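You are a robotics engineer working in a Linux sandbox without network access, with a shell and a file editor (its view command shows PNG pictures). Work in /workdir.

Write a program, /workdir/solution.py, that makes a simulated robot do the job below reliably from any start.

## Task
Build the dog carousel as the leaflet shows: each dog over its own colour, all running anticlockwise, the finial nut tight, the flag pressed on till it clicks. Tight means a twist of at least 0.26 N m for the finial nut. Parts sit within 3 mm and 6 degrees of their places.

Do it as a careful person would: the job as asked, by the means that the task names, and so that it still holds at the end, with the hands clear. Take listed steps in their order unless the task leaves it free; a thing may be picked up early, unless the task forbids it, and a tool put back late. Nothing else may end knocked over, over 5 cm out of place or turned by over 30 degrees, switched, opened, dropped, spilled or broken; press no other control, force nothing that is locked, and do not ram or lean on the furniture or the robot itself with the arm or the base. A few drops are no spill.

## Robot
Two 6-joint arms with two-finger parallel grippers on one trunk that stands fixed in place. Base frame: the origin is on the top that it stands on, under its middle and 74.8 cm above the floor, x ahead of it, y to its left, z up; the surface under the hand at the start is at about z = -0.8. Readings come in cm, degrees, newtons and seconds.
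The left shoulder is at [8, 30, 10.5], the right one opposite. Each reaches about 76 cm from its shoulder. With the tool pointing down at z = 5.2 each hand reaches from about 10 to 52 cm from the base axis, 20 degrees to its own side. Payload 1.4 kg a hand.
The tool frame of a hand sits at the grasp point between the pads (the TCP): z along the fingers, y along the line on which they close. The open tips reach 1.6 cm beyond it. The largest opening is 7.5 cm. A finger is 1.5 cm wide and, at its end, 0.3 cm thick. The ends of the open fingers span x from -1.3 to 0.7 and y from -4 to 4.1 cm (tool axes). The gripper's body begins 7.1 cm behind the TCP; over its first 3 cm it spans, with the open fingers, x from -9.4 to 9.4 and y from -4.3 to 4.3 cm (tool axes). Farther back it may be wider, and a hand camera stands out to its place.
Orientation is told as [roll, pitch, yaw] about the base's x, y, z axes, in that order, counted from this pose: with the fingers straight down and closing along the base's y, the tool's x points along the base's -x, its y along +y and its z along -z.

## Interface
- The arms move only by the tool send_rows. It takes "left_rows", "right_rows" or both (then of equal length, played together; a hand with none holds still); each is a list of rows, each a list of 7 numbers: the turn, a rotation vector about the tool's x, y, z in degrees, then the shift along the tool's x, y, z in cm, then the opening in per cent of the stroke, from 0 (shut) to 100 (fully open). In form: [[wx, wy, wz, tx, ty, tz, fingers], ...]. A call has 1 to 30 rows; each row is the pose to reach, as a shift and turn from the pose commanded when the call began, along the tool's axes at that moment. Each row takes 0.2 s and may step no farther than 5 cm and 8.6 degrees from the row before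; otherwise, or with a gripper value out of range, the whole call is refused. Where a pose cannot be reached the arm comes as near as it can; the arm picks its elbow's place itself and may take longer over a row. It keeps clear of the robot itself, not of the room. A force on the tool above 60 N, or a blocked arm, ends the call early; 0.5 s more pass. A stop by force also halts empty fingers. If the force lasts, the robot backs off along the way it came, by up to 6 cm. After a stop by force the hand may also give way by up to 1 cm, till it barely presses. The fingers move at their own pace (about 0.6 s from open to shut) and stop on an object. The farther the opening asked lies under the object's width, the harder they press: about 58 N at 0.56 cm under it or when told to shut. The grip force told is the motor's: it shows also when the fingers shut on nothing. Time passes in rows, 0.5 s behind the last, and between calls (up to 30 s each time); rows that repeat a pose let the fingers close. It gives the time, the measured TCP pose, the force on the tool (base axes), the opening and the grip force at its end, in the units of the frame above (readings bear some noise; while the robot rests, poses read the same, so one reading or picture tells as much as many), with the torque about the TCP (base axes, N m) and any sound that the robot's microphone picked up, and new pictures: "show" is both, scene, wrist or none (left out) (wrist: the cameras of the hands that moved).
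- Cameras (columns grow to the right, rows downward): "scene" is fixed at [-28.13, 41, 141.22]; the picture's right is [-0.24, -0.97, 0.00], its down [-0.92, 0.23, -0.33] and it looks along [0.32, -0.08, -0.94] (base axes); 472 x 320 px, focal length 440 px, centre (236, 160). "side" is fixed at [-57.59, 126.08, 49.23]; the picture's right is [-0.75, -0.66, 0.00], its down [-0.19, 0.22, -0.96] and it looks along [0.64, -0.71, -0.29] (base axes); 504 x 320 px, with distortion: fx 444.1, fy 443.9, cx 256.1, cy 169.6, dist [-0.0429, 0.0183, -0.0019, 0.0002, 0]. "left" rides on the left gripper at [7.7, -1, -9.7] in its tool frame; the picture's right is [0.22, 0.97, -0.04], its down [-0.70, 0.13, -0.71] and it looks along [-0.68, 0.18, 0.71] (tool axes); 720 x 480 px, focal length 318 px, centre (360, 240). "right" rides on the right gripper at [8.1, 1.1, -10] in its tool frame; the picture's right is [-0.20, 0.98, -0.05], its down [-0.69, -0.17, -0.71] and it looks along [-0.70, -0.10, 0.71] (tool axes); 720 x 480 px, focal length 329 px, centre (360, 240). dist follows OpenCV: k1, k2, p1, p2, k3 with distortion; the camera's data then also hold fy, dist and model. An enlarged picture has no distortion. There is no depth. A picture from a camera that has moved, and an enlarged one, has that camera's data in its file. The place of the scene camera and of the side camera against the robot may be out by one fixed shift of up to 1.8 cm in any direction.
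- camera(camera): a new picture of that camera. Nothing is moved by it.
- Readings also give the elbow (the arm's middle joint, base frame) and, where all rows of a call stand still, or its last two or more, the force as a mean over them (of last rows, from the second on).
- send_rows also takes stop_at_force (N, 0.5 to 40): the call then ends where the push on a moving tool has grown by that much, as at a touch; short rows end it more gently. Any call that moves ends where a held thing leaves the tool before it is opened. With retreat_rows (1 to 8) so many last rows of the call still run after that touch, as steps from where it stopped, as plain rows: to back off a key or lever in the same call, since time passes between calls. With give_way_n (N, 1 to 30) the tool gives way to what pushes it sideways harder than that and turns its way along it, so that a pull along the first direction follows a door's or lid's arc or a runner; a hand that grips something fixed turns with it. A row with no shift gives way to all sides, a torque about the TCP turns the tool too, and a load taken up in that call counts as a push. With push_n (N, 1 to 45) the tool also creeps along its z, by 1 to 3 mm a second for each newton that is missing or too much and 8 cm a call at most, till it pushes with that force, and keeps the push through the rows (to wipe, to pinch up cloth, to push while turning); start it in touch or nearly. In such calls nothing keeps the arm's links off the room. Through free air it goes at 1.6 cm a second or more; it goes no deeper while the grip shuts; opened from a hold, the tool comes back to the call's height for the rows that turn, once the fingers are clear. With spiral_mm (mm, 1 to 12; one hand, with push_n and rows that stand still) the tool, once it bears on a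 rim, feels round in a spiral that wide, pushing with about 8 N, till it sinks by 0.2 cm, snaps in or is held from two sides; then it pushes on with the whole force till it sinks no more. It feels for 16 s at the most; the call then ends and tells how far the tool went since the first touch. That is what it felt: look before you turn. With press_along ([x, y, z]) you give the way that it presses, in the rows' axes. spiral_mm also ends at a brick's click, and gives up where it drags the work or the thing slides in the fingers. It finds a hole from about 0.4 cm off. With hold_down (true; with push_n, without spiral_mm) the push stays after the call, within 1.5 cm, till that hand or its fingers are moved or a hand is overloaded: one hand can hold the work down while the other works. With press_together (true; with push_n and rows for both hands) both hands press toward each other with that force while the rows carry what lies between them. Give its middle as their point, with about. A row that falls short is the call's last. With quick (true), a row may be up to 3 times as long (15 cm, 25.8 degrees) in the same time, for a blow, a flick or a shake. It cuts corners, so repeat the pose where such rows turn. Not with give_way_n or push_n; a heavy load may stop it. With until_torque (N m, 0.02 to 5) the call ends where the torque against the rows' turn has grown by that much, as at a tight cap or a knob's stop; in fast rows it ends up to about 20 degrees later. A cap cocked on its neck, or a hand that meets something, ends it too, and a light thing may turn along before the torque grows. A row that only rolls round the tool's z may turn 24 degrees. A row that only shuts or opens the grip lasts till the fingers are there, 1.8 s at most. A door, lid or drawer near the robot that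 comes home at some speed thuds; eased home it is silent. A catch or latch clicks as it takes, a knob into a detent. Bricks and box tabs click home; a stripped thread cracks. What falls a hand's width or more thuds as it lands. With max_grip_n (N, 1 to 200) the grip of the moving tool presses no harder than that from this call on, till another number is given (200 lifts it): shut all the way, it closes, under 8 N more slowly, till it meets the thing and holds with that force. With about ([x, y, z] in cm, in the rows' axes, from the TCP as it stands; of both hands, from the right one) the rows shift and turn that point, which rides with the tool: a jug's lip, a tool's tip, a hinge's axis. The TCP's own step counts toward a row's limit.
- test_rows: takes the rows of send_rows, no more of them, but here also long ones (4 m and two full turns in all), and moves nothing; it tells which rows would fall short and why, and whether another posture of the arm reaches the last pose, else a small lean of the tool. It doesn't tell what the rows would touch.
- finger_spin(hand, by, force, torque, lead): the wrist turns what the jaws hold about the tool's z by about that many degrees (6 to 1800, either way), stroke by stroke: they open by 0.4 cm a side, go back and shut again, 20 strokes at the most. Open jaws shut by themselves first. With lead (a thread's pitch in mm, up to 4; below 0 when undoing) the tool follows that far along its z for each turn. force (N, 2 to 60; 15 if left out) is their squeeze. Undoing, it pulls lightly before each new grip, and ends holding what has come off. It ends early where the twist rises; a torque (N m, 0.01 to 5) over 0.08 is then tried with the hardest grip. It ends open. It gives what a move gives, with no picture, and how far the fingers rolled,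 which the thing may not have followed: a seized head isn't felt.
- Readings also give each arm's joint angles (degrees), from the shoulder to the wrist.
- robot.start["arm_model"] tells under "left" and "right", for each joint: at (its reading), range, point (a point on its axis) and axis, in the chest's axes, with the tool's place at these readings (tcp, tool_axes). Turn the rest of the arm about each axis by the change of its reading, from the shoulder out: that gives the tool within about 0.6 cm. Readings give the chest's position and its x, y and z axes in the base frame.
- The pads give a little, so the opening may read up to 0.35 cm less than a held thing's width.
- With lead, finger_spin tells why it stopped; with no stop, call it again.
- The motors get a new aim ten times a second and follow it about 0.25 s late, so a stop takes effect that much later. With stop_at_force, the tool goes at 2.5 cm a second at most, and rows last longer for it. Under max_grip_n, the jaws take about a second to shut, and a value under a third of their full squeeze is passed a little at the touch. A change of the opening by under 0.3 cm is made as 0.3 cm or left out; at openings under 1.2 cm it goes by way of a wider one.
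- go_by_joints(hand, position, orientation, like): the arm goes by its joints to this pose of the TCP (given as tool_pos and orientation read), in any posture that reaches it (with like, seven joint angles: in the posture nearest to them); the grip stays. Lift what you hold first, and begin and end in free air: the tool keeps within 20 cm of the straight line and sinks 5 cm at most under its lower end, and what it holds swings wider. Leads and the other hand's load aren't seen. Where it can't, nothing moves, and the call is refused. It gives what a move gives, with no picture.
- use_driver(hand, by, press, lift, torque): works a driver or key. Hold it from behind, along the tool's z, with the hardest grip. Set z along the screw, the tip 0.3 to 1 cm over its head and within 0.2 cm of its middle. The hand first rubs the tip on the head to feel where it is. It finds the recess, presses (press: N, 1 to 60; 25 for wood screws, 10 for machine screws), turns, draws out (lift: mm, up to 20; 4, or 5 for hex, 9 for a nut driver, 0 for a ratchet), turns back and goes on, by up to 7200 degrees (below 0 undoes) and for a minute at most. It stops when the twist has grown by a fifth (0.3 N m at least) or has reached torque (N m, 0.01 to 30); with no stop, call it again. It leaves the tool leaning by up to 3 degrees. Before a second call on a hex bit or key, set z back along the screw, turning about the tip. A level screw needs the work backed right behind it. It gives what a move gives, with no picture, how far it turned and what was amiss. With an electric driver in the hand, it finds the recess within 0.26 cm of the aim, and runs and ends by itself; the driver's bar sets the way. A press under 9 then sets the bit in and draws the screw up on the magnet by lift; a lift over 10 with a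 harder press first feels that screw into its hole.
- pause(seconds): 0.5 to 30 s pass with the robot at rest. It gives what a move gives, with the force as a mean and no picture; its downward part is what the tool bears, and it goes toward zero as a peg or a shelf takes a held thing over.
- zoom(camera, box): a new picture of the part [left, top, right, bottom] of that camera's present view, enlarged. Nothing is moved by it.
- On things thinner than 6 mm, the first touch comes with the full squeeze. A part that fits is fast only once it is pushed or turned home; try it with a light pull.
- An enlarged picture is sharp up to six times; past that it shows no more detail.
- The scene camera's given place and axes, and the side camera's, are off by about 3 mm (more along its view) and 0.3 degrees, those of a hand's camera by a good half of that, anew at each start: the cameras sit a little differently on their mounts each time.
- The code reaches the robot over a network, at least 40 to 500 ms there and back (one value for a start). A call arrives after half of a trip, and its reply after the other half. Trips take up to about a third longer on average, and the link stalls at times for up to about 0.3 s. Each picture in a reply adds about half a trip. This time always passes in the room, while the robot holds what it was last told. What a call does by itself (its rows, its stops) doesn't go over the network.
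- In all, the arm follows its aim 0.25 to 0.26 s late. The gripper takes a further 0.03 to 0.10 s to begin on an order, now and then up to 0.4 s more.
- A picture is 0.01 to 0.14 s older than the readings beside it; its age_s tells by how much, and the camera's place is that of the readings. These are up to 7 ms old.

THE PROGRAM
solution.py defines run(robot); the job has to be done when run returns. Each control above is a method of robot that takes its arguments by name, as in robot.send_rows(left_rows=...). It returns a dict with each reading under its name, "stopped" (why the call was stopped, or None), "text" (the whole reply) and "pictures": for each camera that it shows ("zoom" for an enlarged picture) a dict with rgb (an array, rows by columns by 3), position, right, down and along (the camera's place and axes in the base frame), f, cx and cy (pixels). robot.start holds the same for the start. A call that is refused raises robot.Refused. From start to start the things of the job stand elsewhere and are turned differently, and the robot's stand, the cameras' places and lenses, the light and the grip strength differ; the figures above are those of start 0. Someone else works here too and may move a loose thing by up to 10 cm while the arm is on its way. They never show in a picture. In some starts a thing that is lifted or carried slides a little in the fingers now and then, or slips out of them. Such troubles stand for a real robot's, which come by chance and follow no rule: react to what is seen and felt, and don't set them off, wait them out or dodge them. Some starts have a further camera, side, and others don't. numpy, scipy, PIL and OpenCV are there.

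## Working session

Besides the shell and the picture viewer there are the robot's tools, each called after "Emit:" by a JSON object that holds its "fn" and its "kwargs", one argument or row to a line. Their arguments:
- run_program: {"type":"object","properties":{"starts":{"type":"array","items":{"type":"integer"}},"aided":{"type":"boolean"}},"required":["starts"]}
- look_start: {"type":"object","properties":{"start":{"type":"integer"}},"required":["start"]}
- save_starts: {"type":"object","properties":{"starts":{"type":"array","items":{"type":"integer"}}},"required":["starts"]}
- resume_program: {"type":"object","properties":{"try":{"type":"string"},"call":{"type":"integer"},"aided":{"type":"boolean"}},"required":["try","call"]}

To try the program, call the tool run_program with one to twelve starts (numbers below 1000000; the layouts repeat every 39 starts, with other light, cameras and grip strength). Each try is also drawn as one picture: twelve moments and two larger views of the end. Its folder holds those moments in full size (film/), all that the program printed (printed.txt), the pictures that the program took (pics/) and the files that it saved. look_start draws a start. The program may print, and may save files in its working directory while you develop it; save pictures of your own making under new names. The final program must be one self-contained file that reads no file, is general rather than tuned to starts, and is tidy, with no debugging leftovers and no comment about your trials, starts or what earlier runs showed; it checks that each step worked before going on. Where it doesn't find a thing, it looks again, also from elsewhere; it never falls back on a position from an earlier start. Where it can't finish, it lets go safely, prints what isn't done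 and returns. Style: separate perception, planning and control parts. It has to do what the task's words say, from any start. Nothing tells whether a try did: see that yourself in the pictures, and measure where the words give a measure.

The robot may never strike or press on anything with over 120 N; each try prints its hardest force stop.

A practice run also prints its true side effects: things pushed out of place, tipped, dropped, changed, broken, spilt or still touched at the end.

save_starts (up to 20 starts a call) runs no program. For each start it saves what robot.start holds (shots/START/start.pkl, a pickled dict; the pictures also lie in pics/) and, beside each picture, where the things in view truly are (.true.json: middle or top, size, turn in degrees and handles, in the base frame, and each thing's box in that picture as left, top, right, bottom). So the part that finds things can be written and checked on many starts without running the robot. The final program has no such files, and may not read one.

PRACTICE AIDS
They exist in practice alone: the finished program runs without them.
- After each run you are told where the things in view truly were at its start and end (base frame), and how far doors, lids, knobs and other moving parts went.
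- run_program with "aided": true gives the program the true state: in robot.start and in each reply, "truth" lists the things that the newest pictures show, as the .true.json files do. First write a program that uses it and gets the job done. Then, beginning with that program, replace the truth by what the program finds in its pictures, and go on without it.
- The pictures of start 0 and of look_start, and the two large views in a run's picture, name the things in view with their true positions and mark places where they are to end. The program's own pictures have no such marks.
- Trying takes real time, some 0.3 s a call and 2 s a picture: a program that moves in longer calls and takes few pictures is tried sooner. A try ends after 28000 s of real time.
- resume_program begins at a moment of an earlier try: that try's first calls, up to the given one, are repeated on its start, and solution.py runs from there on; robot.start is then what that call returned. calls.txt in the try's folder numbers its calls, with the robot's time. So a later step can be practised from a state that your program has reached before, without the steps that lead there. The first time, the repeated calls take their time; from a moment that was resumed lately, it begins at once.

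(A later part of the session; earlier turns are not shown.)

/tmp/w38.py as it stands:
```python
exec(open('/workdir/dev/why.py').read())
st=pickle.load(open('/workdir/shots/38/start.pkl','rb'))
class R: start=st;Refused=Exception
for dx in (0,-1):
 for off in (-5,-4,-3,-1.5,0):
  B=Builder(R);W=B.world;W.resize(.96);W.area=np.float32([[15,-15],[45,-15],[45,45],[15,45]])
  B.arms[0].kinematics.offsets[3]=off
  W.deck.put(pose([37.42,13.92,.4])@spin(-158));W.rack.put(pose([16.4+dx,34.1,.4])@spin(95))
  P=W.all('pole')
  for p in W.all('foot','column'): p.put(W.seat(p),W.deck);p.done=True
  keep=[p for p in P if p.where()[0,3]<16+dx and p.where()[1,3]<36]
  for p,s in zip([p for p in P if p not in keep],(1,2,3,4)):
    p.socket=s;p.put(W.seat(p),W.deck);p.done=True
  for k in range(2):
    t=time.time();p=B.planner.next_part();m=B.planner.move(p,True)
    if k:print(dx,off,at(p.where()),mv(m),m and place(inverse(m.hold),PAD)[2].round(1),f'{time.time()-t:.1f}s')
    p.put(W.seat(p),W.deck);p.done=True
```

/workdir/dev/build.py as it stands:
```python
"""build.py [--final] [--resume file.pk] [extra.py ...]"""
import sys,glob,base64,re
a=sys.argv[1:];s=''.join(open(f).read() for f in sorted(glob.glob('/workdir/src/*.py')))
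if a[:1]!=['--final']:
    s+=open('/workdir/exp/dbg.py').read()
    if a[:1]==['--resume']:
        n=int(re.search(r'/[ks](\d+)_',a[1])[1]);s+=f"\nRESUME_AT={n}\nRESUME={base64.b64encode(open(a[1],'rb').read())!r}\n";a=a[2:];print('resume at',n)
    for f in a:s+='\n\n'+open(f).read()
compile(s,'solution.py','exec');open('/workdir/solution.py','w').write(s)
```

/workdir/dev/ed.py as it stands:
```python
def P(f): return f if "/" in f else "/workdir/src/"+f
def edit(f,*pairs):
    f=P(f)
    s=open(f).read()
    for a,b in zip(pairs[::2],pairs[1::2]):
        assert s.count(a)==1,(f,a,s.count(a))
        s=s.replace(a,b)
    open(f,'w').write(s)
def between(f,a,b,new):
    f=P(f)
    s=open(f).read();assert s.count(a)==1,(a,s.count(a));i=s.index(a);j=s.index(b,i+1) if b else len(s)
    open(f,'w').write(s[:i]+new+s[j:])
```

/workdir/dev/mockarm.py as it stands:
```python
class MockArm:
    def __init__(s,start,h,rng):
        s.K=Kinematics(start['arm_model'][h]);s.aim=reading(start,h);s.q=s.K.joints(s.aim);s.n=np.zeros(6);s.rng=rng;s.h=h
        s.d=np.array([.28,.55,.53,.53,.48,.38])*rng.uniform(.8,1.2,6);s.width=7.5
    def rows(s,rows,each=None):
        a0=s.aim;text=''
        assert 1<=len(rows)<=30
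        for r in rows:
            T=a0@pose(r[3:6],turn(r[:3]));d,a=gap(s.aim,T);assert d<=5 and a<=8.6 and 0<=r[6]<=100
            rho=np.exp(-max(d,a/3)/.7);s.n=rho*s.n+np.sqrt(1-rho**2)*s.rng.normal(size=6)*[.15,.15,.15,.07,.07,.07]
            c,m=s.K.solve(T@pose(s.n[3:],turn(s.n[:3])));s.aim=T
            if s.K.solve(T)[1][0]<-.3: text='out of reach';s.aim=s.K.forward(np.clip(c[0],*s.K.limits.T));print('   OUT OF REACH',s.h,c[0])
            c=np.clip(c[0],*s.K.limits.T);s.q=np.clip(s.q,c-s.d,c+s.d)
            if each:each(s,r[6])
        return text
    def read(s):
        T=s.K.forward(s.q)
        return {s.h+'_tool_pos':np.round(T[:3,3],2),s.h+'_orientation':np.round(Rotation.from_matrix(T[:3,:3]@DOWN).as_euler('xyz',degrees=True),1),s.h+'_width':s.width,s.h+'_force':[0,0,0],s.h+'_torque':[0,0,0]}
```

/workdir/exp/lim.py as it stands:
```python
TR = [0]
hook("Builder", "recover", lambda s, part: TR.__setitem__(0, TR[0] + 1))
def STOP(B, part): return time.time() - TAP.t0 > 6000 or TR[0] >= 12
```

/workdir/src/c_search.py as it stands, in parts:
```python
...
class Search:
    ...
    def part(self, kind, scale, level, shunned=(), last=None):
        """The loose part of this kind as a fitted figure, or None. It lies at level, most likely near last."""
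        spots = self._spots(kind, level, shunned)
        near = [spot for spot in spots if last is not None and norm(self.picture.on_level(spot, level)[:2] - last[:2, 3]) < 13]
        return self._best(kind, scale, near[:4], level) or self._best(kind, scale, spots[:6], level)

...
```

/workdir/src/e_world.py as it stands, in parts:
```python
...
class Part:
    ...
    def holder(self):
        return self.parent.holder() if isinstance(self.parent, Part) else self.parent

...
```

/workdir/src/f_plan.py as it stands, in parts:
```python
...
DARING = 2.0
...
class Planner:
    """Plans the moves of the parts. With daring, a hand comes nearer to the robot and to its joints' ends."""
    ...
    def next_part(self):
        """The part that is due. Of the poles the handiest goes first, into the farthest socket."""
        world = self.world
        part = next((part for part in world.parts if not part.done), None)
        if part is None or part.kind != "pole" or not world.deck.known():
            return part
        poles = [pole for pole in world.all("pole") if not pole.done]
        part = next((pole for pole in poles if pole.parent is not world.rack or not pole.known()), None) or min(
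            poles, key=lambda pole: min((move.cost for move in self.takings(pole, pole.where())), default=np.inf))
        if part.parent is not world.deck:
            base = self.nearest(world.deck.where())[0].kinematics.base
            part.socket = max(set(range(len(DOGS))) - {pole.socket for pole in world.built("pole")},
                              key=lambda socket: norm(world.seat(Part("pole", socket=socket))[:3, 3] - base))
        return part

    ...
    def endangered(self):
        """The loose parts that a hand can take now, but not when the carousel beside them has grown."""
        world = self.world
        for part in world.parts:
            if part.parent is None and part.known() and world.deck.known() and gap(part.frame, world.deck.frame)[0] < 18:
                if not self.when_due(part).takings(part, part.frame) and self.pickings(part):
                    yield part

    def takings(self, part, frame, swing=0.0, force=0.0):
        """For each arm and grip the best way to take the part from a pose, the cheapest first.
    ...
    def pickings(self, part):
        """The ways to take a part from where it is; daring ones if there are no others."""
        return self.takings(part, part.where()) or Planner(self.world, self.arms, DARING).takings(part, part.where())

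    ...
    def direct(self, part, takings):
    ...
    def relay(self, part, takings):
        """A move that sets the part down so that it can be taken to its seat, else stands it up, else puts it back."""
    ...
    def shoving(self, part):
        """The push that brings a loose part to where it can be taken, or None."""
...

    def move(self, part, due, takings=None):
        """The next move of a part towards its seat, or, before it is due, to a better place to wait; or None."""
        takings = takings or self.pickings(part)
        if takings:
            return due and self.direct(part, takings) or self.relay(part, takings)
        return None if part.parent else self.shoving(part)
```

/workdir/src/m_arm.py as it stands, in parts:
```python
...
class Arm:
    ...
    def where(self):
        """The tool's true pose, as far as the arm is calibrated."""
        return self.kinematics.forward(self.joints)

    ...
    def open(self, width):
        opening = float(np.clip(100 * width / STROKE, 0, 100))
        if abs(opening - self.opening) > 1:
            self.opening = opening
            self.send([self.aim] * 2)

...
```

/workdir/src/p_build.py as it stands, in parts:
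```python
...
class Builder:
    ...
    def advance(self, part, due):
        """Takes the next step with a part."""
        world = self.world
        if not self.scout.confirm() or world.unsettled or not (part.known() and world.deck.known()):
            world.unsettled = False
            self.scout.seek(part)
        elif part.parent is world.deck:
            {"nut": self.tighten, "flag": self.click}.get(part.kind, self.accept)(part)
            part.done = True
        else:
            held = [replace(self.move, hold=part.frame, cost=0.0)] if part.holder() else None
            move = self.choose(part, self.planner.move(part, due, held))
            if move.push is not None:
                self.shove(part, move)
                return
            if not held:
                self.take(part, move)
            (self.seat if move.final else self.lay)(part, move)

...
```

```bash
cd /workdir && export OMP_NUM_THREADS=1 && python3 - <<'E'
exec(open('/workdir/dev/ed.py').read())
edit('f_plan.py','for move in self.takings(pole, pole.where())), default=np.inf))','for move in self.pickings(pole)), default=np.inf))')
E
sed -i 's/    if k:print(dx,off,at(p.where()),mv(m)/    print(dx,off,p.where()[1,3].round(),len(B.planner.pickings(p)),len(Planner(W,B.arms,2).takings(p,p.where())),mv(m)/' /tmp/w38.py; python3 /tmp/w38.py
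```

```text
0 -5 34.0 3 3 left w0.7 lean2 q[-33. -29. 138.  78.  89.  17.] drop0.0 c3.3  5.3 1.0s
0 -5 30.0 3 3 None None 0.9s
0 -4 34.0 5 5 left w0.7 lean2 q[-33. -29. 138.  77.  89.  17.] drop0.0 c3.3  5.3 1.1s
0 -4 30.0 7 7 None None 1.3s
0 -3 34.0 7 7 left w0.7 lean4 q[-34. -37. 138.  78.  92.  31.] drop0.0 c3.4  6.5 1.3s
0 -3 30.0 9 9 left w0.7 lean8 q[-16. -25. 138.  78.  87.  19.] drop0.0 c4.6  5.3 1.1s
0 -1.5 30.0 10 10 left w0.7 lean16 q[ -0. -50. 138.  78.  95.  19.] drop0.0 c2.7  7.9 1.5s
0 -1.5 34.0 4 18 None None 0.9s
0 0 34.0 8 20 left w0.7 lean10 q[-27. -42. 136.  76.  94.  23.] drop0.0 c2.6  7.9 1.2s
0 0 30.0 4 18 left w0.7 lean14 q[-18. -18. 136.  76.  86.  17.] drop0.0 c5.4  5.3 0.8s
-1 -5 34.0 1 1 None None 0.8s
-1 -5 30.0 0 0 None None 0.7s
-1 -4 34.0 2 2 left w0.7 lean2 q[-36. -31. 140.  78.  90.  14.] drop0.0 c3.4  5.3 0.9s
-1 -4 30.0 1 1 None None 0.8s
-1 -3 34.0 4 4 left w0.7 lean8 q[-37. -25. 138.  78.  88.  13.] drop0.0 c3.5  5.3 1.0s
-1 -3 30.0 2 2 None None 0.9s
-1 -1.5 34.0 7 7 left w0.7 lean2 q[-36. -32. 137.  78.  90.  14.] drop0.0 c2.3  6.5 1.2s
-1 -1.5 30.0 5 5 None None 1.3s
-1 0 30.0 4 4 left w0.7 lean10 q[ -4. -46. 137.  79.  93.  15.] drop0.0 c3.0  7.9 1.4s
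-1 0 34.0 1 16 None None 0.6s
```

```bash
cd /workdir && export OMP_NUM_THREADS=1 && python3 - <<'E'
exec(open('/workdir/dev/ed.py').read())
edit('f_plan.py','''        takings = takings or self.pickings(part)
        if takings:
            return due and self.direct(part, takings) or self.relay(part, takings)
        return None if part.parent else self.shoving(part)''','''        for takings in [[held]] if held else self.pickings(part):
            move = due and self.direct(part, takings) or self.relay(part, takings)
            if move:
                return move
        return None if part.parent else self.shoving(part)''',
'def move(self, part, due, takings=None):','def move(self, part, due, held=None):',
'''        """The ways to take a part from where it is; daring ones if there are no others."""
        return self.takings(part, part.where()) or Planner(self.world, self.arms, DARING).takings(part, part.where())''',
'''        """The usual ways to take a part from where it is, and then the daring ones, as far as there are any."""
        return filter(None, (Planner(self.world, self.arms, daring).takings(part, part.where()) for daring in (0, DARING)))''',
'min((move.cost for move in self.pickings(pole)), default=np.inf))','next((takings[0].cost for takings in self.pickings(pole)), np.inf))',
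'and self.pickings(part):','and any(self.pickings(part)):')
edit('p_build.py','held = [replace(self.move, hold=part.frame, cost=0.0)] if part.holder() else None','held = replace(self.move, hold=part.frame, cost=0.0) if part.holder() else None')
E
grep -n "pickings" src/*.py | cut -c1-150; sed -i 's/len(B.planner.pickings(p)),//' /tmp/w38.py; python3 /tmp/w38.py | cut -c1-90; cat src/o_scout.py
```

```text
src/f_plan.py:144:            poles, key=lambda pole: next((takings[0].cost for takings in self.pickings(pole)), np.inf))
src/f_plan.py:159:                if not self.when_due(part).takings(part, part.frame) and any(self.pickings(part)):
src/f_plan.py:189:    def pickings(self, part):
src/f_plan.py:335:        for takings in [[held]] if held else self.pickings(part):
0 -5 34.0 3 left w0.7 lean2 q[-33. -29. 138.  78.  89.  17.] drop0.0 c3.3  5.3 0.7s
0 -5 30.0 3 None None 0.7s
0 -4 34.0 5 left w0.7 lean2 q[-33. -29. 138.  77.  89.  17.] drop0.0 c3.3  5.3 0.9s
0 -4 30.0 7 None None 1.0s
0 -3 34.0 7 left w0.7 lean4 q[-34. -37. 138.  78.  92.  31.] drop0.0 c3.4  6.5 1.0s
0 -3 30.0 9 left w0.7 lean8 q[-16. -25. 138.  78.  87.  19.] drop0.0 c4.6  5.3 0.8s
0 -1.5 30.0 10 left w0.7 lean16 q[ -0. -50. 138.  78.  95.  19.] drop0.0 c2.7  7.9 1.1s
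0 -1.5 34.0 18 left w0.7 lean28 q[-15. -60. 137.  78.  99.  18.] drop0.0 c2.0  9.9 0.9s
0 0 34.0 20 left w0.7 lean10 q[-27. -42. 136.  76.  94.  23.] drop0.0 c2.6  7.9 0.9s
0 0 30.0 18 left w0.7 lean14 q[-18. -18. 136.  76.  86.  17.] drop0.0 c5.4  5.3 0.6s
-1 -5 34.0 1 None None 0.6s
-1 -5 30.0 0 None None 0.5s
-1 -4 34.0 2 left w0.7 lean2 q[-36. -31. 140.  78.  90.  14.] drop0.0 c3.4  5.3 0.7s
-1 -4 30.0 1 None None 0.5s
-1 -3 34.0 4 left w0.7 lean8 q[-37. -25. 138.  78.  88.  13.] drop0.0 c3.5  5.3 0.8s
-1 -3 30.0 2 None None 0.7s
-1 -1.5 34.0 7 left w0.7 lean2 q[-36. -32. 137.  78.  90.  14.] drop0.0 c2.3  6.5 0.9s
-1 -1.5 30.0 5 None None 0.9s
-1 0 30.0 4 left w0.7 lean10 q[ -4. -46. 137.  79.  93.  15.] drop0.0 c3.0  7.9 1.0s
-1 0 34.0 16 left w0.7 lean8 q[-37. -25. 135.  78.  88.  13.] drop0.0 c2.7  6.5 0.7s


# ======================================================================================
# Control: looking round
# ======================================================================================

class Scout:
    """Moves the cameras so as to learn, and to keep track of, where everything is."""

    def __init__(self, world, eyes, mover):
        self.world, self.eyes, self.mover, self.arms = world, eyes, mover, mover.arms
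        self.eyes_on = collections.defaultdict(list)  # for each part, the places from which it has been looked at
        self.random = np.random.default_rng(0)

    def survey(self):
        """Finds the kit, and calibrates both arms against it."""
        for arm in self.arms:
            self.mover.rise(arm)
            arm.open(SLIM)
        if not any(self.eyes.lay_out(*list(self.overviews())[-1]) for _ in range(2)):
            raise Trouble("the deck is not in sight")
        for arm, scale_spread in zip(self.mover.planner.nearest(self.world.deck.where()), (0.007, 0)):
            self.calibrate(arm, scale_spread)
            if not self.undisturbed():
                self.eyes.find(self.eyes.search(*list(self.overviews())[-1]))
            if not self.world.deck.known():
                raise Trouble("the deck has gone out of sight")
        self.eyes.review()

    def overviews(self):
        """Ever fuller pictures from the scene camera: each time the arms move off what they have hidden so far."""
        eye, view = self.eyes.overhead[:3, 3], None
        spots = np.insert(np.mgrid[9:56:2.0, -38:76:2.0].reshape(2, -1).T, 2, self.world.table, axis=1)
        for _ in range(3):
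            for arm in self.arms:
                self.mover.park(arm, lambda joints: screened(eye, spots, arm.body.balls(joints, arm.width, ARM_BLUR)).sum())
            view = self.eyes.scene(view)
            yield view
            spots = spots[screened(eye, spots, np.vstack([arm.spheres(ARM_BLUR) for arm in self.arms]))]
            if len(spots) < 3:
                break

    def calibrate(self, arm, scale_spread):
        """Looks at the kit from those postures that tell the most about the arm."""
        calibration = Calibration(arm, self.world.deck.where()[:3, 3], scale_spread)
        options = list(tour_postures(arm, self.mover.space(arm), self.world))
        slopes, looks = [calibration.expected(joints)[1] for joints in options], 0
        for _ in range(min(20, len(options))):
            gains = [np.linalg.slogdet(calibration.doubt(slope))[1] - np.abs(joints - arm.joints).max() / 400
                     for joints, slope in zip(options, slopes)]
            best = int(np.argmax(gains)) if looks else 0
            del slopes[best]
            with contextlib.suppress(Trouble):
                self.mover.travel(arm, options.pop(best), wanted=5.0)
                looks += self.eyes.calibrate(calibration)
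            if looks >= 11:
                break
        if looks < 3:
            raise Trouble(f"the {arm.name} hand's camera does not make out the kit")
        self.eyes.adopt(calibration)
        self.mover.park(arm)

    def views(self, part, count):
        """Near pictures of a part, and of what it sits on, from new sides."""
        eyes, marks = self.eyes_on[part.parent or part], self.world.outline(part)
        for _ in range(count):
            arm = self.mover.look(marks, eyes[-2:])
            if arm:
                eyes.append(arm.eye())
                around = self.world.outline(part, part.parent or part)
                yield self.eyes.hand(arm, np.vstack([around + 2 * heading(a) for a in range(0, 360, 90)]))

    def undisturbed(self):
        """Whether the big things on the table still stand where they stood."""
        big = [part for part in self.world.all("deck", "rack", "column", "ceiling", "roof")
               if part.parent is None and part.known()]
        return self.eyes.check(self.eyes.glance(big), big)

    def confirm(self):
        """Looks closely at all that is in doubt. Tells whether it was what it seemed."""
        doubtful = [part for part in self.world.things() if not part.sure]
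        for part in filter(Part.known, doubtful):
            if part.parent:
                part.sure = self.seated(part)
            elif pictures := list(self.views(part, 2)):
                self.eyes.identify(part, pictures)
            if part.known() and not part.sure:
                part.lose()
        return all(part.sure for part in doubtful)

    def seated(self, part):
        """Whether a part is seen from any side on its pin or in its hole, at any height."""
        seat, stroke = part.where(), self.world.stroke(part.kind)
        others = [shifted(seat, height * UP) for height in np.arange(0.8, stroke + 0.4, 0.8)]
        others += [seat @ spin(angle) for angle in range(20, 360, 20) if part.kind in DOGS + ("flag",)]
        for picture in self.views(part, 3):
            if self.eyes.locate(part, [picture]) is not None:
                return True
            if not part.known() or self.eyes.inspect(part, [picture], others):
                return part.known()
        return False

    def audit(self, dogs):
        """Measures from all sides how the mounted dogs are turned."""
        if not self.world.deck.known():
            self.seek(self.world.deck)
        pictures = [picture for dog in dogs for picture in self.views(dog, 1)]
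        if not pictures:
            raise Trouble("the carousel cannot be looked at")
        self.eyes.orient(dogs, pictures)
        if self.eyes.locate(self.world.deck, pictures[-2:], 0.6) is None:
            raise Trouble("the carousel is not where it was")
        pictures = [picture for picture in pictures if self.eyes.register(picture, ARM_ERROR / 3)]
        for dog in dogs:
            near = sorted(pictures, key=lambda picture: unit(picture.frame[:3, 3] - dog.where()[:3, 3]) @ dog.where()[:3, 1])
            if near and not self.eyes.inspect(dog, near[:3], [dog.where() @ spin(angle) for angle in (-14, 14)]):
                self.eyes.inspect(dog, near[:3], [dog.where() @ spin(angle) for angle in range(30, 340, 20)])
        self.eyes.gauge(dogs, pictures)

    def seek(self, part):
        """Looks for whatever is missing, in ever new pictures until this part and the deck are found."""
        world = self.world
        for search in self._searches(part):
            for _ in range(3):
                self.eyes.find(search)
                if self.confirm():
                    break
            if part.known() and world.deck.known():
                return
        missing = world.deck if not world.deck.known() else part.parent or part
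        missing.mistaken = []
        raise Trouble(f"the {missing.name} is not to be found")

    def _searches(self, part):
        world, eyes = self.world, self.eyes
        for picture, hidden in self.overviews():
            things = [(thing, picture.project(thing.where()[:3, 3])[0]) for thing in world.on(None) if thing.known()]
            eyes.check(picture, [thing for thing, (x, y) in things
                                 if picture.shows(np.array([x, y])) and not hidden[int(y), int(x)]])
            yield eyes.search(picture, hidden)
        low, high = world.area.min(0) - self.random.uniform(0, 14, 2), world.area.max(0) + 15
        spots = list(np.mgrid[low[0]:high[0]:20, low[1]:high[1]:20].reshape(2, -1).T)
        first = world.area.mean(0) if part.last is None else part.last[:2, 3]
        for spot in sorted([first] + spots, key=lambda spot: norm(spot - first)):
            marks = np.append(spot, world.table + 1) + [12 * heading(a) for a in range(0, 360, 30)]
            arm = self.mover.look(marks, self.eyes_on[part][-1:])
            if arm:
                self.eyes_on[part].append(arm.eye())
                picture = eyes.hand(arm, marks)
                picture.rest([])
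                yield eyes.search(picture)
```

```bash
cd /workdir && export OMP_NUM_THREADS=1 && python3 dev/build.py exp/lim.py && df -h /workdir | tail -1 && du -sh runs m && (timeout 500 python3 dev/mock.py 4 2>&1 | tail -3; dev/lg m/4 'TROUBLE|HIT' 150 | head; tail -1 m/4/log.txt | cut -c1-150)
```

```text
/dev/vda        252G  8.4G   73G  11% /
5.2G	runs
1.4G	m
Giving up: the nut could not be mounted
Not done: mounting the nut, mounting the flag, getting the finial nut tight
calls 1675 wall 454 cpu 454 MB 876
1057 ## HIT roof -.37
1058 ## HIT ceiling -.05
1064 !! TROUBLE the nut is not seen in its place
1168 !! TROUBLE the nut is not to be found
1250 !! TROUBLE the nut is not to be found
1362 !! TROUBLE the nut is not to be found
1471 !! TROUBLE the nut is not to be found
1578 !! TROUBLE the nut is not to be found
1673 !! TROUBLE the nut is not to be found
1673 !! TROUBLE the left arm has no free way
[1675 454s c453] END
```

Emit:
{"fn": "run_program", "kwargs": {
  "starts": [77,42,43,45,46,47,48,49,51,53],
  "aided": true
}}

```text
start 77: the program ran to its end; ended at 2790 s after 1728 calls; force stops 0; side effects: none; picture: runs/043_start77/film.png
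truly, at the start (base frame, cm): carousel deck middle [35.7, 13.9, 8.6], turned -68.0 degrees; column foot middle [23.7, 36.7, 0.1], turned 49.0 degrees; carousel column middle [28.0, 46.1, 4.1], turned 106.0 degrees; carousel ceiling middle [41.1, -5.4, 1.2], turned -66.0 degrees; striped carousel roof middle [37.2, 33.0, 2.0], turned -7.0 degrees; carousel pole middle [12.9, 37.3, 5.6], turned -26.0 degrees; red card dog middle [42.7, 20.5, 1.1], turned -36.0 degrees; carousel pole middle [13.3, 33.8, 5.6], turned 2.0 degrees; orange card dog middle [24.3, 1.9, 1.1], turned 147.0 degrees; carousel pole middle [13.5, 30.3, 5.6], turned -87.0 degrees; yellow card dog middle [24.7, -14.1, 1.1], turned 95.0 degrees; carousel pole middle [16.5, 37.6, 5.6], turned -50.0 degrees; green card dog middle [25.0, -6.2, 1.1], turned 135.0 degrees; carousel pole middle [16.8, 34.1, 5.6], turned 70.0 degrees; blue card dog middle [16.0, 21.9, 1.1], turned 72.0 degrees; carousel pole middle [17.1, 30.6, 5.6], turned -107.0 degrees
truly, at the end (base frame, cm): carousel deck middle [36.7, 12.8, 8.6], turned 40.0 degrees; column foot middle [36.7, 12.8, 2.2], turned -84.0 degrees; carousel column middle [36.7, 12.8, 7.1], turned 175.0 degrees; carousel ceiling middle [36.7, 12.8, 11.9], turned 65.0 degrees; striped carousel roof middle [36.7, 12.8, 14.2], turned 77.0 degrees; carousel pole middle [31.5, 11.6, 5.7], turned 36.0 degrees; red card dog middle [40.4, 9.0, 4.5], turned 40.0 degrees; carousel pole middle [40.3, 9.0, 5.7], turned -98.0 degrees; orange card dog middle [41.7, 14.1, 4.5], turned 103.0 degrees; carousel pole middle [35.2, 7.8, 5.7], turned -158.0 degrees; yellow card dog middle [38.1, 17.8, 4.5], turned 161.0 degrees; carousel pole middle [38.3, 17.8, 5.7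], turned -29.0 degrees; green card dog middle [33.0, 16.6, 4.5], turned -140.0 degrees; carousel pole middle [33.1, 16.6, 5.7], turned 105.0 degrees; blue card dog middle [31.5, 11.5, 4.5], turned -82.0 degrees; carousel pole middle [41.8, 14.0, 5.7], turned -84.0 degrees
Trying again: the left arm was stopped: out of reach
Trying again: the left arm was stopped: out of reach
Trying again: the pole is not where it was
Trying again: the left arm was stopped
Trying again: the left arm was stopped
Trying again: the hands have no way to handle the pole
Trying again: the hands have no way to handle the pole
Trying again: the left arm was stopped
Trying again: the right arm was stopped
The carousel is built.
calls 1728 wall 4551 cpu 603 MB 423

start 42: the program ran to its end; ended at 2518 s after 1544 calls; force stops 0; side effects: none; picture: runs/043_start42/film.png
truly, at the start (base frame, cm): carousel deck middle [40.9, 51.7, 9.0], turned -114.0 degrees; column foot middle [20.3, 54.2, 0.1], turned -52.0 degrees; carousel column middle [8.1, 60.7, 4.3], turned -130.0 degrees; carousel ceiling middle [52.1, 73.1, 1.1], turned 10.0 degrees; striped carousel roof middle [49.0, 27.4, 2.0], turned -95.0 degrees; carousel pole middle [37.5, 72.9, 5.8], turned 15.0 degrees; red card dog middle [22.3, 45.4, 1.0], turned 10.0 degrees; carousel pole middle [37.5, 69.2, 5.8], turned 158.0 degrees; orange card dog middle [28.8, 26.8, 1.0], turned 113.0 degrees; carousel pole middle [37.5, 65.5, 5.8], turned 178.0 degrees; yellow card dog middle [51.5, 44.0, 1.0], turned -63.0 degrees; carousel pole middle [41.2, 72.9, 5.8], turned 8.0 degrees; green card dog middle [40.1, 34.6, 1.0], turned 91.0 degrees; carousel pole middle [41.2, 69.2, 5.8], turned 151.0 degrees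; blue card dog middle [34.4, 31.0, 1.0], turned 101.0 degrees; carousel pole middle [41.2, 65.5, 5.8], turned -110.0 degrees
truly, at the end (base frame, cm): carousel deck middle [40.4, 52.1, 9.0], turned -165.0 degrees; column foot middle [40.4, 52.1, 2.2], turned -82.0 degrees; carousel column middle [40.4, 52.1, 7.4], turned 145.0 degrees; carousel ceiling middle [40.4, 52.1, 12.4], turned -50.0 degrees; striped carousel roof middle [40.4, 52.1, 14.8], turned -110.0 degrees; carousel pole middle [38.7, 57.5, 5.9], turned -91.0 degrees; red card dog middle [38.5, 57.5, 4.7], turned -167.0 degrees; carousel pole middle [44.1, 56.3, 5.9], turned 51.0 degrees; orange card dog middle [34.9, 53.2, 4.7], turned -105.0 degrees; carousel pole middle [45.8, 51.0, 5.9], turned 120.0 degrees; yellow card dog middle [36.5, 48.1, 4.7], turned -46.0 degrees; carousel pole middle [34.9, 53.3, 5.9], turned -51.0 degrees; green card dog middle [42.1, 46.9, 4.7], turned 16.0 degrees; carousel pole middle [36.5, 48.2, 5.9], turned 72.0 degrees; blue card dog middle [45.9, 51.0, 4.7], turned 76.0 degrees; carousel pole middle [42.0, 46.9, 5.9], turned -152.0 degrees
The carousel is built.
calls 1544 wall 4256 cpu 580 MB 422

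start 43: the program ran to its end; ended at 2581 s after 1597 calls; force stops 0; side effects: none; picture: runs/043_start43/film.png
truly, at the start (base frame, cm): carousel deck middle [40.1, -4.0, 8.6], turned 104.0 degrees; column foot middle [27.1, -18.1, -0.3], turned 100.0 degrees; carousel column middle [24.8, -5.1, 3.9], turned -79.0 degrees; carousel ceiling middle [47.1, 14.7, 0.8], turned -83.0 degrees; striped carousel roof middle [43.0, -23.0, 1.6], turned -105.0 degrees; carousel pole middle [35.6, 24.0, 5.4], turned 24.0 degrees; red card dog middle [33.4, -14.0, 0.7], turned -134.0 degrees; carousel pole middle [33.4, 21.0, 5.4], turned -169.0 degrees; orange card dog middle [15.6, 11.5, 0.7], turned -26.0 degrees; carousel pole middle [31.3, 18.0, 5.4], turned -33.0 degrees; yellow card dog middle [23.5, -27.8, 0.7], turned 18.0 degrees; carousel pole middle [38.6, 21.8, 5.4], turned -19.0 degrees; green card dog middle [12.3, 2.2, 0.7], turned 85.0 degrees; carousel pole middle [36.4, 18.8, 5.4], turned 83.0 degrees; blue card dog middle [15.6, -9.9, 0.7], turned 48.0 degrees; carousel pole middle [34.2, 15.9, 5.4], turned -89.0 degrees
truly, at the end (base frame, cm): carousel deck middle [40.1, -3.9, 8.6], turned 102.0 degrees; column foot middle [40.1, -4.0, 1.8], turned 53.0 degrees; carousel column middle [40.1, -3.9, 7.0], turned -93.0 degrees; carousel ceiling middle [40.1, -4.0, 12.0], turned -101.0 degrees; striped carousel roof middle [40.1, -4.0, 14.4], turned -77.0 degrees; carousel pole middle [41.6, 1.4, 5.5], turned 30.0 degrees; red card dog middle [45.5, -2.3, 4.3], turned 103.0 degrees; carousel pole middle [38.7, -9.2, 5.5], turned -44.0 degrees; orange card dog middle [41.4, 1.5, 4.3], turned 162.0 degrees; carousel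 pole middle [34.8, -5.2, 5.5], turned -104.0 degrees; yellow card dog middle [36.0, -0.1, 4.3], turned -141.0 degrees; carousel pole middle [45.5, -2.5, 5.5], turned -74.0 degrees; green card dog middle [34.8, -5.4, 4.3], turned -77.0 degrees; carousel pole middle [44.0, -7.8, 5.5], turned 73.0 degrees; blue card dog middle [38.9, -9.2, 4.3], turned -15.0 degrees; carousel pole middle [36.2, 0.0, 5.5], turned 136.0 degrees
The carousel is built.
calls 1597 wall 4326 cpu 629 MB 495

start 45: the program ran to its end; ended at 4810 s after 1791 calls; force stops 0; side effects: none; picture: runs/043_start45/film.png
truly, at the start (base frame, cm): carousel deck middle [31.4, 7.9, 8.8], turned 33.0 degrees; column foot middle [8.4, 10.5, -0.3], turned 79.0 degrees; carousel column middle [17.5, 14.5, 4.0], turned 129.0 degrees; carousel ceiling middle [39.1, 28.1, 0.8], turned -6.0 degrees; striped carousel roof middle [39.5, -13.6, 1.6], turned -97.0 degrees; carousel pole middle [21.3, 31.9, 5.5], turned -168.0 degrees; red card dog middle [15.6, 0.8, 0.6], turned -131.0 degrees; carousel pole middle [22.3, 28.2, 5.5], turned 143.0 degrees; orange card dog middle [44.8, -2.5, 0.6], turned -157.0 degrees; carousel pole middle [23.2, 24.5, 5.5], turned -134.0 degrees; yellow card dog middle [25.6, -10.2, 0.6], turned -170.0 degrees; carousel pole middle [25.0, 32.8, 5.5], turned -40.0 degrees; green card dog middle [29.9, 19.4, 0.6], turned 69.0 degrees; carousel pole middle [25.9, 29.2, 5.5], turned -41.0 degrees; blue card dog middle [11.5, -10.1, 0.6], turned 134.0 degrees; carousel pole middle [26.9, 25.5, 5.5], turned 137.0 degrees
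truly, at the end (base frame, cm): carousel deck middle [31.4, 7.9, 8.8], turned 33.0 degrees; column foot middle [31.4, 7.9, 1.9], turned 23.0 degrees; carousel column middle [31.4, 7.9, 7.1], turned 124.0 degrees; carousel ceiling middle [39.1, 28.1, 0.8], turned -6.0 degrees; striped carousel roof middle [39.5, -13.6, 1.6], turned -97.0 degrees; carousel pole middle [21.0, 31.9, 5.5], turned -167.0 degrees; red card dog middle [15.6, 0.8, 0.6], turned -131.0 degrees; carousel pole middle [37.1, 8.2, 5.6], turned 148.0 degrees; orange card dog middle [44.8, -2.5, 0.6], turned -157.0 degrees; carousel pole middle [23.1, 24.6, 5.5], turned -134.0 degrees; yellow card dog middle [25.6, -10.2, 0.6], turned -170.0 degrees; carousel pole middle [28.7, 2.7, 5.7], turned -125.0 degrees; green card dog middle [29.9, 19.4, 0.6], turned 69.0 degrees; carousel pole middle [34.5, 3.1, 5.6], turned -82.0 degrees; blue card dog middle [11.5, -10.1, 0.6], turned 134.0 degrees; carousel pole middle [26.2, 25.9, 5.5], turned 140.0 degrees
Trying again: something has been moved
Trying again: the rack is not to be found
Trying again: the rack is not to be found
Trying again: the rack is not to be found
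Trying again: the rack is not to be found
Trying again: the rack is not to be found
Trying again: the rack is not to be found
Trying again: the rack is not to be found
Trying again: the rack is not to be found
Trying again: the rack is not to be found
Trying again: the rack is not to be found
Trying again: the rack is not to be found
calls 1791 wall 3982 cpu 606 MB 702

start 46: the program ran to its end; ended at 2893 s after 1725 calls; force stops 0; side effects: none; picture: runs/043_start46/film.png
truly, at the start (base frame, cm): carousel deck middle [26.1, 10.0, 8.5], turned 5.0 degrees; column foot middle [13.1, -2.8, -0.5], turned 8.0 degrees; carousel column middle [30.1, 39.2, 3.7], turned 73.0 degrees; carousel ceiling middle [48.0, 24.5, 0.6], turned -83.0 degrees; striped carousel roof middle [42.6, -13.7, 1.5], turned -110.0 degrees; carousel pole middle [34.0, 30.6, 5.3], turned -9.0 degrees; red card dog middle [16.4, 22.3, 0.5], turned 117.0 degrees; carousel pole middle [33.5, 26.9, 5.3], turned -90.0 degrees; orange card dog middle [22.8, -14.2, 0.5], turned -77.0 degrees; carousel pole middle [32.9, 23.2, 5.3], turned -131.0 degrees; yellow card dog middle [45.8, -1.0, 0.5], turned -169.0 degrees; carousel pole middle [37.7, 30.1, 5.3], turned -92.0 degrees; green card dog middle [29.5, -10.9, 0.5], turned -104.0 degrees; carousel pole middle [37.2, 26.3, 5.3], turned 57.0 degrees; blue card dog middle [16.0, -16.9, 0.5], turned 114.0 degrees; carousel pole middle [36.7, 22.6, 5.3], turned -152.0 degrees
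truly, at the end (base frame, cm): carousel deck middle [25.8, 10.2, 8.5], turned 6.0 degrees; column foot middle [25.8, 10.2, 1.7], turned 43.0 degrees; carousel column middle [25.8, 10.1, 6.9], turned 19.0 degrees; carousel ceiling middle [25.8, 10.2, 12.0], turned -123.0 degrees; striped carousel roof middle [25.8, 10.1, 14.5], turned -104.0 degrees; carousel pole middle [26.7, 4.6, 5.4], turned -100.0 degrees; red card dog middle [26.8, 4.6, 4.2], turned 5.0 degrees; carousel pole middle [20.6, 12.2, 5.4], turned 62.0 degrees; orange card dog middle [31.1, 8.3, 4.2], turned 66.0 degrees; carousel pole middle [25.2, 15.8, 5.4], turned -57.0 degrees; yellow card dog middle [30.2, 13.8, 4.2], turned 127.0 degrees; carousel pole middle [31.1, 8.2, 5.4], turned -139.0 degrees; green card dog middle [25.1, 15.8, 4.2], turned -176.0 degrees; carousel pole middle [30.2, 13.7, 5.4], turned 12.0 degrees; blue card dog middle [20.6, 12.1, 4.2], turned -112.0 degrees; carousel pole middle [21.5, 6.8, 5.4], turned 120.0 degrees
The carousel is built.
calls 1725 wall 4743 cpu 683 MB 479

start 47: the program ran to its end; ended at 3060 s after 1703 calls; force stops 0; side effects: none; picture: runs/043_start47/film.png
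truly, at the start (base frame, cm): carousel deck middle [41.3, 21.1, 8.6], turned 1.0 degrees; column foot middle [27.3, 27.7, -0.2], turned -154.0 degrees; carousel column middle [19.1, 39.2, 3.9], turned 93.0 degrees; carousel ceiling middle [44.0, 2.0, 0.8], turned -80.0 degrees; striped carousel roof middle [45.0, 40.9, 1.7], turned -75.0 degrees; carousel pole middle [27.7, 40.7, 5.4], turned -134.0 degrees; red card dog middle [20.7, -14.5, 0.7], turned 135.0 degrees; carousel pole middle [27.2, 37.1, 5.4], turned -27.0 degrees; orange card dog middle [23.1, 16.1, 0.7], turned 11.0 degrees; carousel pole middle [26.7, 33.5, 5.4], turned 93.0 degrees; yellow card dog middle [31.0, 9.5, 0.7], turned -137.0 degrees; carousel pole middle [31.3, 40.3, 5.4], turned 89.0 degrees; green card dog middle [25.2, -4.9, 0.7], turned -178.0 degrees; carousel pole middle [30.8, 36.6, 5.4], turned 77.0 degrees; blue card dog middle [32.0, -2.3, 0.7], turned 154.0 degrees; carousel pole middle [30.3, 33.0, 5.4], turned -21.0 degrees
truly, at the end (base frame, cm): carousel deck middle [41.5, 20.9, 8.6], turned -1.0 degrees; column foot middle [41.5, 20.8, 1.9], turned 116.0 degrees; carousel column middle [41.5, 20.9, 7.0], turned 123.0 degrees; carousel ceiling middle [41.5, 20.8, 12.0], turned -66.0 degrees; striped carousel roof middle [41.5, 20.8, 14.3], turned -107.0 degrees; carousel pole middle [46.2, 23.8, 5.5], turned 168.0 degrees; red card dog middle [41.9, 15.4, 4.3], turned 0.0 degrees; carousel pole middle [36.7, 18.2, 5.5], turned -154.0 degrees; orange card dog middle [46.5, 18.4, 4.3], turned 57.0 degrees; carousel pole middle [36.8, 23.7, 5.5], turned -109.0 degrees; yellow card dog middle [46.1, 23.9, 4.3], turned 117.0 degrees; carousel pole middle [46.4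, 18.3, 5.5], turned 63.0 degrees; green card dog middle [41.2, 26.4, 4.3], turned -178.0 degrees; carousel pole middle [41.7, 15.4, 5.5], turned -5.0 degrees; blue card dog middle [36.7, 23.5, 4.3], turned -120.0 degrees; carousel pole middle [41.3, 26.4, 5.5], turned 17.0 degrees
The carousel is built.
calls 1703 wall 4713 cpu 577 MB 482

start 48: the program ran to its end; ended at 2583 s after 1627 calls; force stops 0; side effects: none; picture: runs/043_start48/film.png
truly, at the start (base frame, cm): carousel deck middle [36.6, 29.0, 8.8], turned 78.0 degrees; column foot middle [31.9, 44.2, -0.4], turned 158.0 degrees; carousel column middle [33.8, 61.9, 3.9], turned 20.0 degrees; carousel ceiling middle [45.1, 48.5, 0.7], turned -83.0 degrees; striped carousel roof middle [44.6, 7.8, 1.6], turned -87.0 degrees; carousel pole middle [19.4, 55.3, 5.5], turned -21.0 degrees; red card dog middle [18.9, 28.8, 0.6], turned 109.0 degrees; carousel pole middle [21.0, 51.9, 5.5], turned -99.0 degrees; orange card dog middle [25.8, 39.5, 0.6], turned -46.0 degrees; carousel pole middle [22.6, 48.5, 5.5], turned 21.0 degrees; yellow card dog middle [27.8, 4.2, 0.6], turned 84.0 degrees; carousel pole middle [22.8, 57.0, 5.5], turned -159.0 degrees; green card dog middle [11.0, 15.8, 0.6], turned -45.0 degrees; carousel pole middle [24.4, 53.6, 5.5], turned -128.0 degrees; blue card dog middle [32.1, 10.8, 0.6], turned 13.0 degrees; carousel pole middle [26.1, 50.1, 5.5], turned 70.0 degrees
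truly, at the end (base frame, cm): carousel deck middle [36.2, 29.2, 8.8], turned 60.0 degrees; column foot middle [36.3, 29.2, 1.8], turned 97.0 degrees; carousel column middle [36.2, 29.2, 7.1], turned -69.0 degrees; carousel ceiling middle [36.2, 29.2, 12.3], turned -82.0 degrees; striped carousel roof middle [36.2, 29.2, 14.8], turned -86.0 degrees; carousel pole middle [41.0, 32.3, 5.6], turned -106.0 degrees; red card dog middle [41.2, 26.6, 4.4], turned 60.0 degrees; carousel pole middle [31.4, 26.1, 5.6], turned 101.0 degrees; orange card dog middle [41.0, 32.4, 4.4], turned 119.0 degrees; carousel pole middle [31.3, 32.1, 5.6], turned 146.0 degrees; yellow card dog middle [35.9, 34.8, 4.4], turned -180.0 degrees; carousel pole middle [41.2, 26.4, 5.6], turned 116.0 degrees; green card dog middle [31.3, 31.9, 4.4], turned -120.0 degrees; carousel pole middle [36.3, 23.5, 5.6], turned 117.0 degrees; blue card dog middle [31.5, 26.0, 4.4], turned -59.0 degrees; carousel pole middle [36.0, 34.8, 5.6], turned 63.0 degrees
Trying again: the ceiling is not where it was
The carousel is built.
calls 1627 wall 4443 cpu 685 MB 422

start 49: the program ran to its end; ended at 2283 s after 1537 calls; force stops 0; side effects: none; picture: runs/043_start49/film.png
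truly, at the start (base frame, cm): carousel deck middle [32.4, 7.0, 8.2], turned 168.0 degrees; column foot middle [20.2, 2.9, -0.3], turned 36.0 degrees; carousel column middle [23.1, 29.8, 3.7], turned -150.0 degrees; carousel ceiling middle [44.9, 27.5, 0.7], turned -105.0 degrees; striped carousel roof middle [44.1, -15.4, 1.5], turned -98.0 degrees; carousel pole middle [30.4, 24.2, 5.2], turned 72.0 degrees; red card dog middle [27.5, -18.7, 0.6], turned 94.0 degrees; carousel pole middle [31.9, 21.0, 5.2], turned 15.0 degrees; orange card dog middle [31.3, -5.6, 0.6], turned 5.0 degrees; carousel pole middle [33.4, 17.8, 5.2], turned 27.0 degrees; yellow card dog middle [17.1, -7.3, 0.6], turned -73.0 degrees; carousel pole middle [33.6, 25.7, 5.2], turned 12.0 degrees; green card dog middle [10.7, -4.3, 0.6], turned 88.0 degrees; carousel pole middle [35.1, 22.5, 5.2], turned 20.0 degrees; blue card dog middle [30.4, -10.2, 0.6], turned 101.0 degrees; carousel pole middle [36.6, 19.3, 5.2], turned 79.0 degrees
truly, at the end (base frame, cm): carousel deck middle [31.5, 8.3, 8.2], turned 88.0 degrees; column foot middle [31.5, 8.4, 1.7], turned -26.0 degrees; carousel column middle [31.5, 8.3, 6.7], turned 177.0 degrees; carousel ceiling middle [31.5, 8.3, 11.5], turned 131.0 degrees; striped carousel roof middle [31.5, 8.3, 13.8], turned -145.0 degrees; carousel pole middle [34.3, 12.9, 5.3], turned -30.0 degrees; red card dog middle [36.9, 8.5, 4.1], turned 89.0 degrees; orange card dog middle [34.2, 13.0, 4.1], turned 148.0 degrees; carousel pole middle [34.2, 3.8, 5.3], turned -44.0 degrees; yellow card dog middle [28.6, 12.9, 4.1], turned -154.0 degrees; carousel pole middle [36.9, 8.4, 5.3], turned -45.0 degrees; green card dog middle [26.2, 8.1, 4.1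], turned -91.0 degrees; carousel pole middle [26.2, 8.3, 5.3], turned -96.0 degrees; blue card dog middle [29.0, 3.6, 4.1], turned -33.0 degrees; carousel pole middle [28.9, 3.7, 5.3], turned -8.0 degrees; purple card dog middle [34.3, 3.9, 4.1], turned 30.0 degrees
Trying again: the right arm was stopped: stopped in row 17 (right hand): the arm was blocked; the commanded pose is now the measured one
Trying again: the right arm was stopped: out of reach
Trying again: the right arm was stopped: out of reach
Trying again: the right arm was stopped: out of reach
Trying again: the right arm was stopped: out of reach
Trying again: the right arm was stopped: out of reach
Trying again: the right arm was stopped: out of reach
Trying again: the right arm was stopped: out of reach
Trying again: the right arm was stopped: out of reach
Trying again: the right arm was stopped: out of reach
Trying again: the flag has shifted in the fingers
Giving up: the flag could not be mounted
Not done: mounting the flag
calls 1537 wall 3987 cpu 511 MB 422

start 51: the program ran to its end; ended at 3369 s after 1947 calls; force stops 0; side effects: none; picture: runs/043_start51/film.png
truly, at the start (base frame, cm): carousel deck middle [37.8, 0.2, 8.9], turned -91.0 degrees; column foot middle [27.1, 26.0, 0.4], turned -62.0 degrees; carousel column middle [35.3, 31.9, 4.4], turned 78.0 degrees; carousel ceiling middle [46.1, -17.4, 1.5], turned -87.0 degrees; striped carousel roof middle [46.2, 21.2, 2.3], turned -87.0 degrees; carousel pole middle [18.7, 18.5, 5.9], turned -112.0 degrees; red card dog middle [27.8, -22.1, 1.4], turned 55.0 degrees; carousel pole middle [19.1, 15.0, 5.9], turned 0.0 degrees; orange card dog middle [30.9, -18.1, 1.4], turned -23.0 degrees; carousel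 pole middle [19.5, 11.5, 5.9], turned -161.0 degrees; yellow card dog middle [28.4, 16.8, 1.4], turned -63.0 degrees; carousel pole middle [22.2, 18.9, 5.9], turned -87.0 degrees; green card dog middle [48.6, 6.2, 1.4], turned 171.0 degrees; carousel pole middle [22.6, 15.4, 5.9], turned 114.0 degrees; blue card dog middle [9.8, -6.2, 1.4], turned 170.0 degrees; carousel pole middle [23.0, 11.9, 5.9], turned -120.0 degrees
truly, at the end (base frame, cm): carousel deck middle [37.8, -0.5, 8.9], turned -176.0 degrees; column foot middle [37.8, -0.5, 2.5], turned -89.0 degrees; carousel column middle [37.8, -0.5, 7.4], turned -53.0 degrees; carousel ceiling middle [37.8, -0.5, 12.2], turned -143.0 degrees; striped carousel roof middle [37.8, -0.4, 14.5], turned 155.0 degrees; carousel pole middle [33.2, 1.6, 6.0], turned 127.0 degrees; red card dog middle [37.1, 4.8, 4.8], turned -176.0 degrees; carousel pole middle [33.5, -3.6, 6.0], turned -120.0 degrees; orange card dog middle [33.1, 1.5, 4.8], turned -115.0 degrees; carousel pole middle [38.4, -5.7, 6.0], turned 45.0 degrees; yellow card dog middle [33.6, -3.8, 4.8], turned -58.0 degrees; carousel pole middle [37.3, 4.8, 6.0], turned 59.0 degrees; green card dog middle [38.6, -5.7, 4.8], turned 3.0 degrees; carousel pole middle [42.0, 2.6, 6.0], turned 142.0 degrees; blue card dog middle [42.6, -2.5, 4.8], turned 65.0 degrees; carousel pole middle [42.6, -2.6, 6.0], turned -77.0 degrees
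Trying again: the purple dog is not seen in its place
Trying again: the purple dog is not where it was
The carousel is built.
calls 1947 wall 5492 cpu 1138 MB 423

start 53: the program ran to its end; ended at 3064 s after 1857 calls; force stops 0; side effects: none; picture: runs/043_start53/film.png
truly, at the start (base frame, cm): carousel deck middle [33.6, 2.9, 8.7], turned -80.0 degrees; column foot middle [14.6, -12.9, -0.2], turned 96.0 degrees; carousel column middle [37.3, 34.8, 3.9], turned 98.0 degrees; carousel ceiling middle [45.3, -16.7, 0.8], turned -90.0 degrees; striped carousel roof middle [43.6, 26.5, 1.7], turned -104.0 degrees; carousel pole middle [20.6, 29.1, 5.5], turned 31.0 degrees; red card dog middle [26.8, -13.7, 0.7], turned -145.0 degrees; carousel pole middle [20.7, 25.4, 5.5], turned 8.0 degrees; orange card dog middle [31.8, 19.7, 0.7], turned -173.0 degrees; carousel pole middle [20.7, 21.7, 5.5], turned 169.0 degrees; yellow card dog middle [27.2, -22.0, 0.7], turned -77.0 degrees; carousel pole middle [24.3, 29.1, 5.5], turned -28.0 degrees; green card dog middle [50.0, 9.4, 0.7], turned -71.0 degrees; carousel pole middle [24.4, 25.5, 5.5], turned 56.0 degrees; blue card dog middle [21.6, 4.5, 0.7], turned 17.0 degrees; carousel pole middle [24.4, 21.8, 5.5], turned -8.0 degrees
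truly, at the end (base frame, cm): carousel deck middle [41.8, 0.7, 8.7], turned -93.0 degrees; column foot middle [41.8, 0.7, 1.9], turned 123.0 degrees; carousel column middle [41.8, 0.6, 7.0], turned 63.0 degrees; carousel ceiling middle [41.7, 0.6, 12.1], turned -79.0 degrees; striped carousel roof middle [41.7, 0.6, 14.5], turned -152.0 degrees; carousel pole middle [39.2, 5.6, 5.6], turned 71.0 degrees; red card dog middle [36.2, 0.8, 4.4], turned -93.0 degrees; carousel pole middle [36.2, 0.9, 5.6], turned -99.0 degrees; orange card dog middle [39.1, -4.3, 4.4], turned -32.0 degrees; carousel pole middle [47.3, 0.6, 5.6], turned 15.0 degrees; yellow card dog middle [44.6, -4.0, 4.4], turned 26.0 degrees; carousel pole middle [44.6, 5.5, 5.6], turned -75.0 degrees; green card dog middle [47.3, 0.8, 4.4], turned 88.0 degrees; carousel pole middle [38.9, -4.2, 5.6], turned -53.0 degrees; blue card dog middle [44.4, 5.5, 4.4], turned 146.0 degrees; carousel pole middle [44.5, -4.1, 5.6], turned -44.0 degrees
The carousel is built.
calls 1857 wall 5025 cpu 789 MB 515
```

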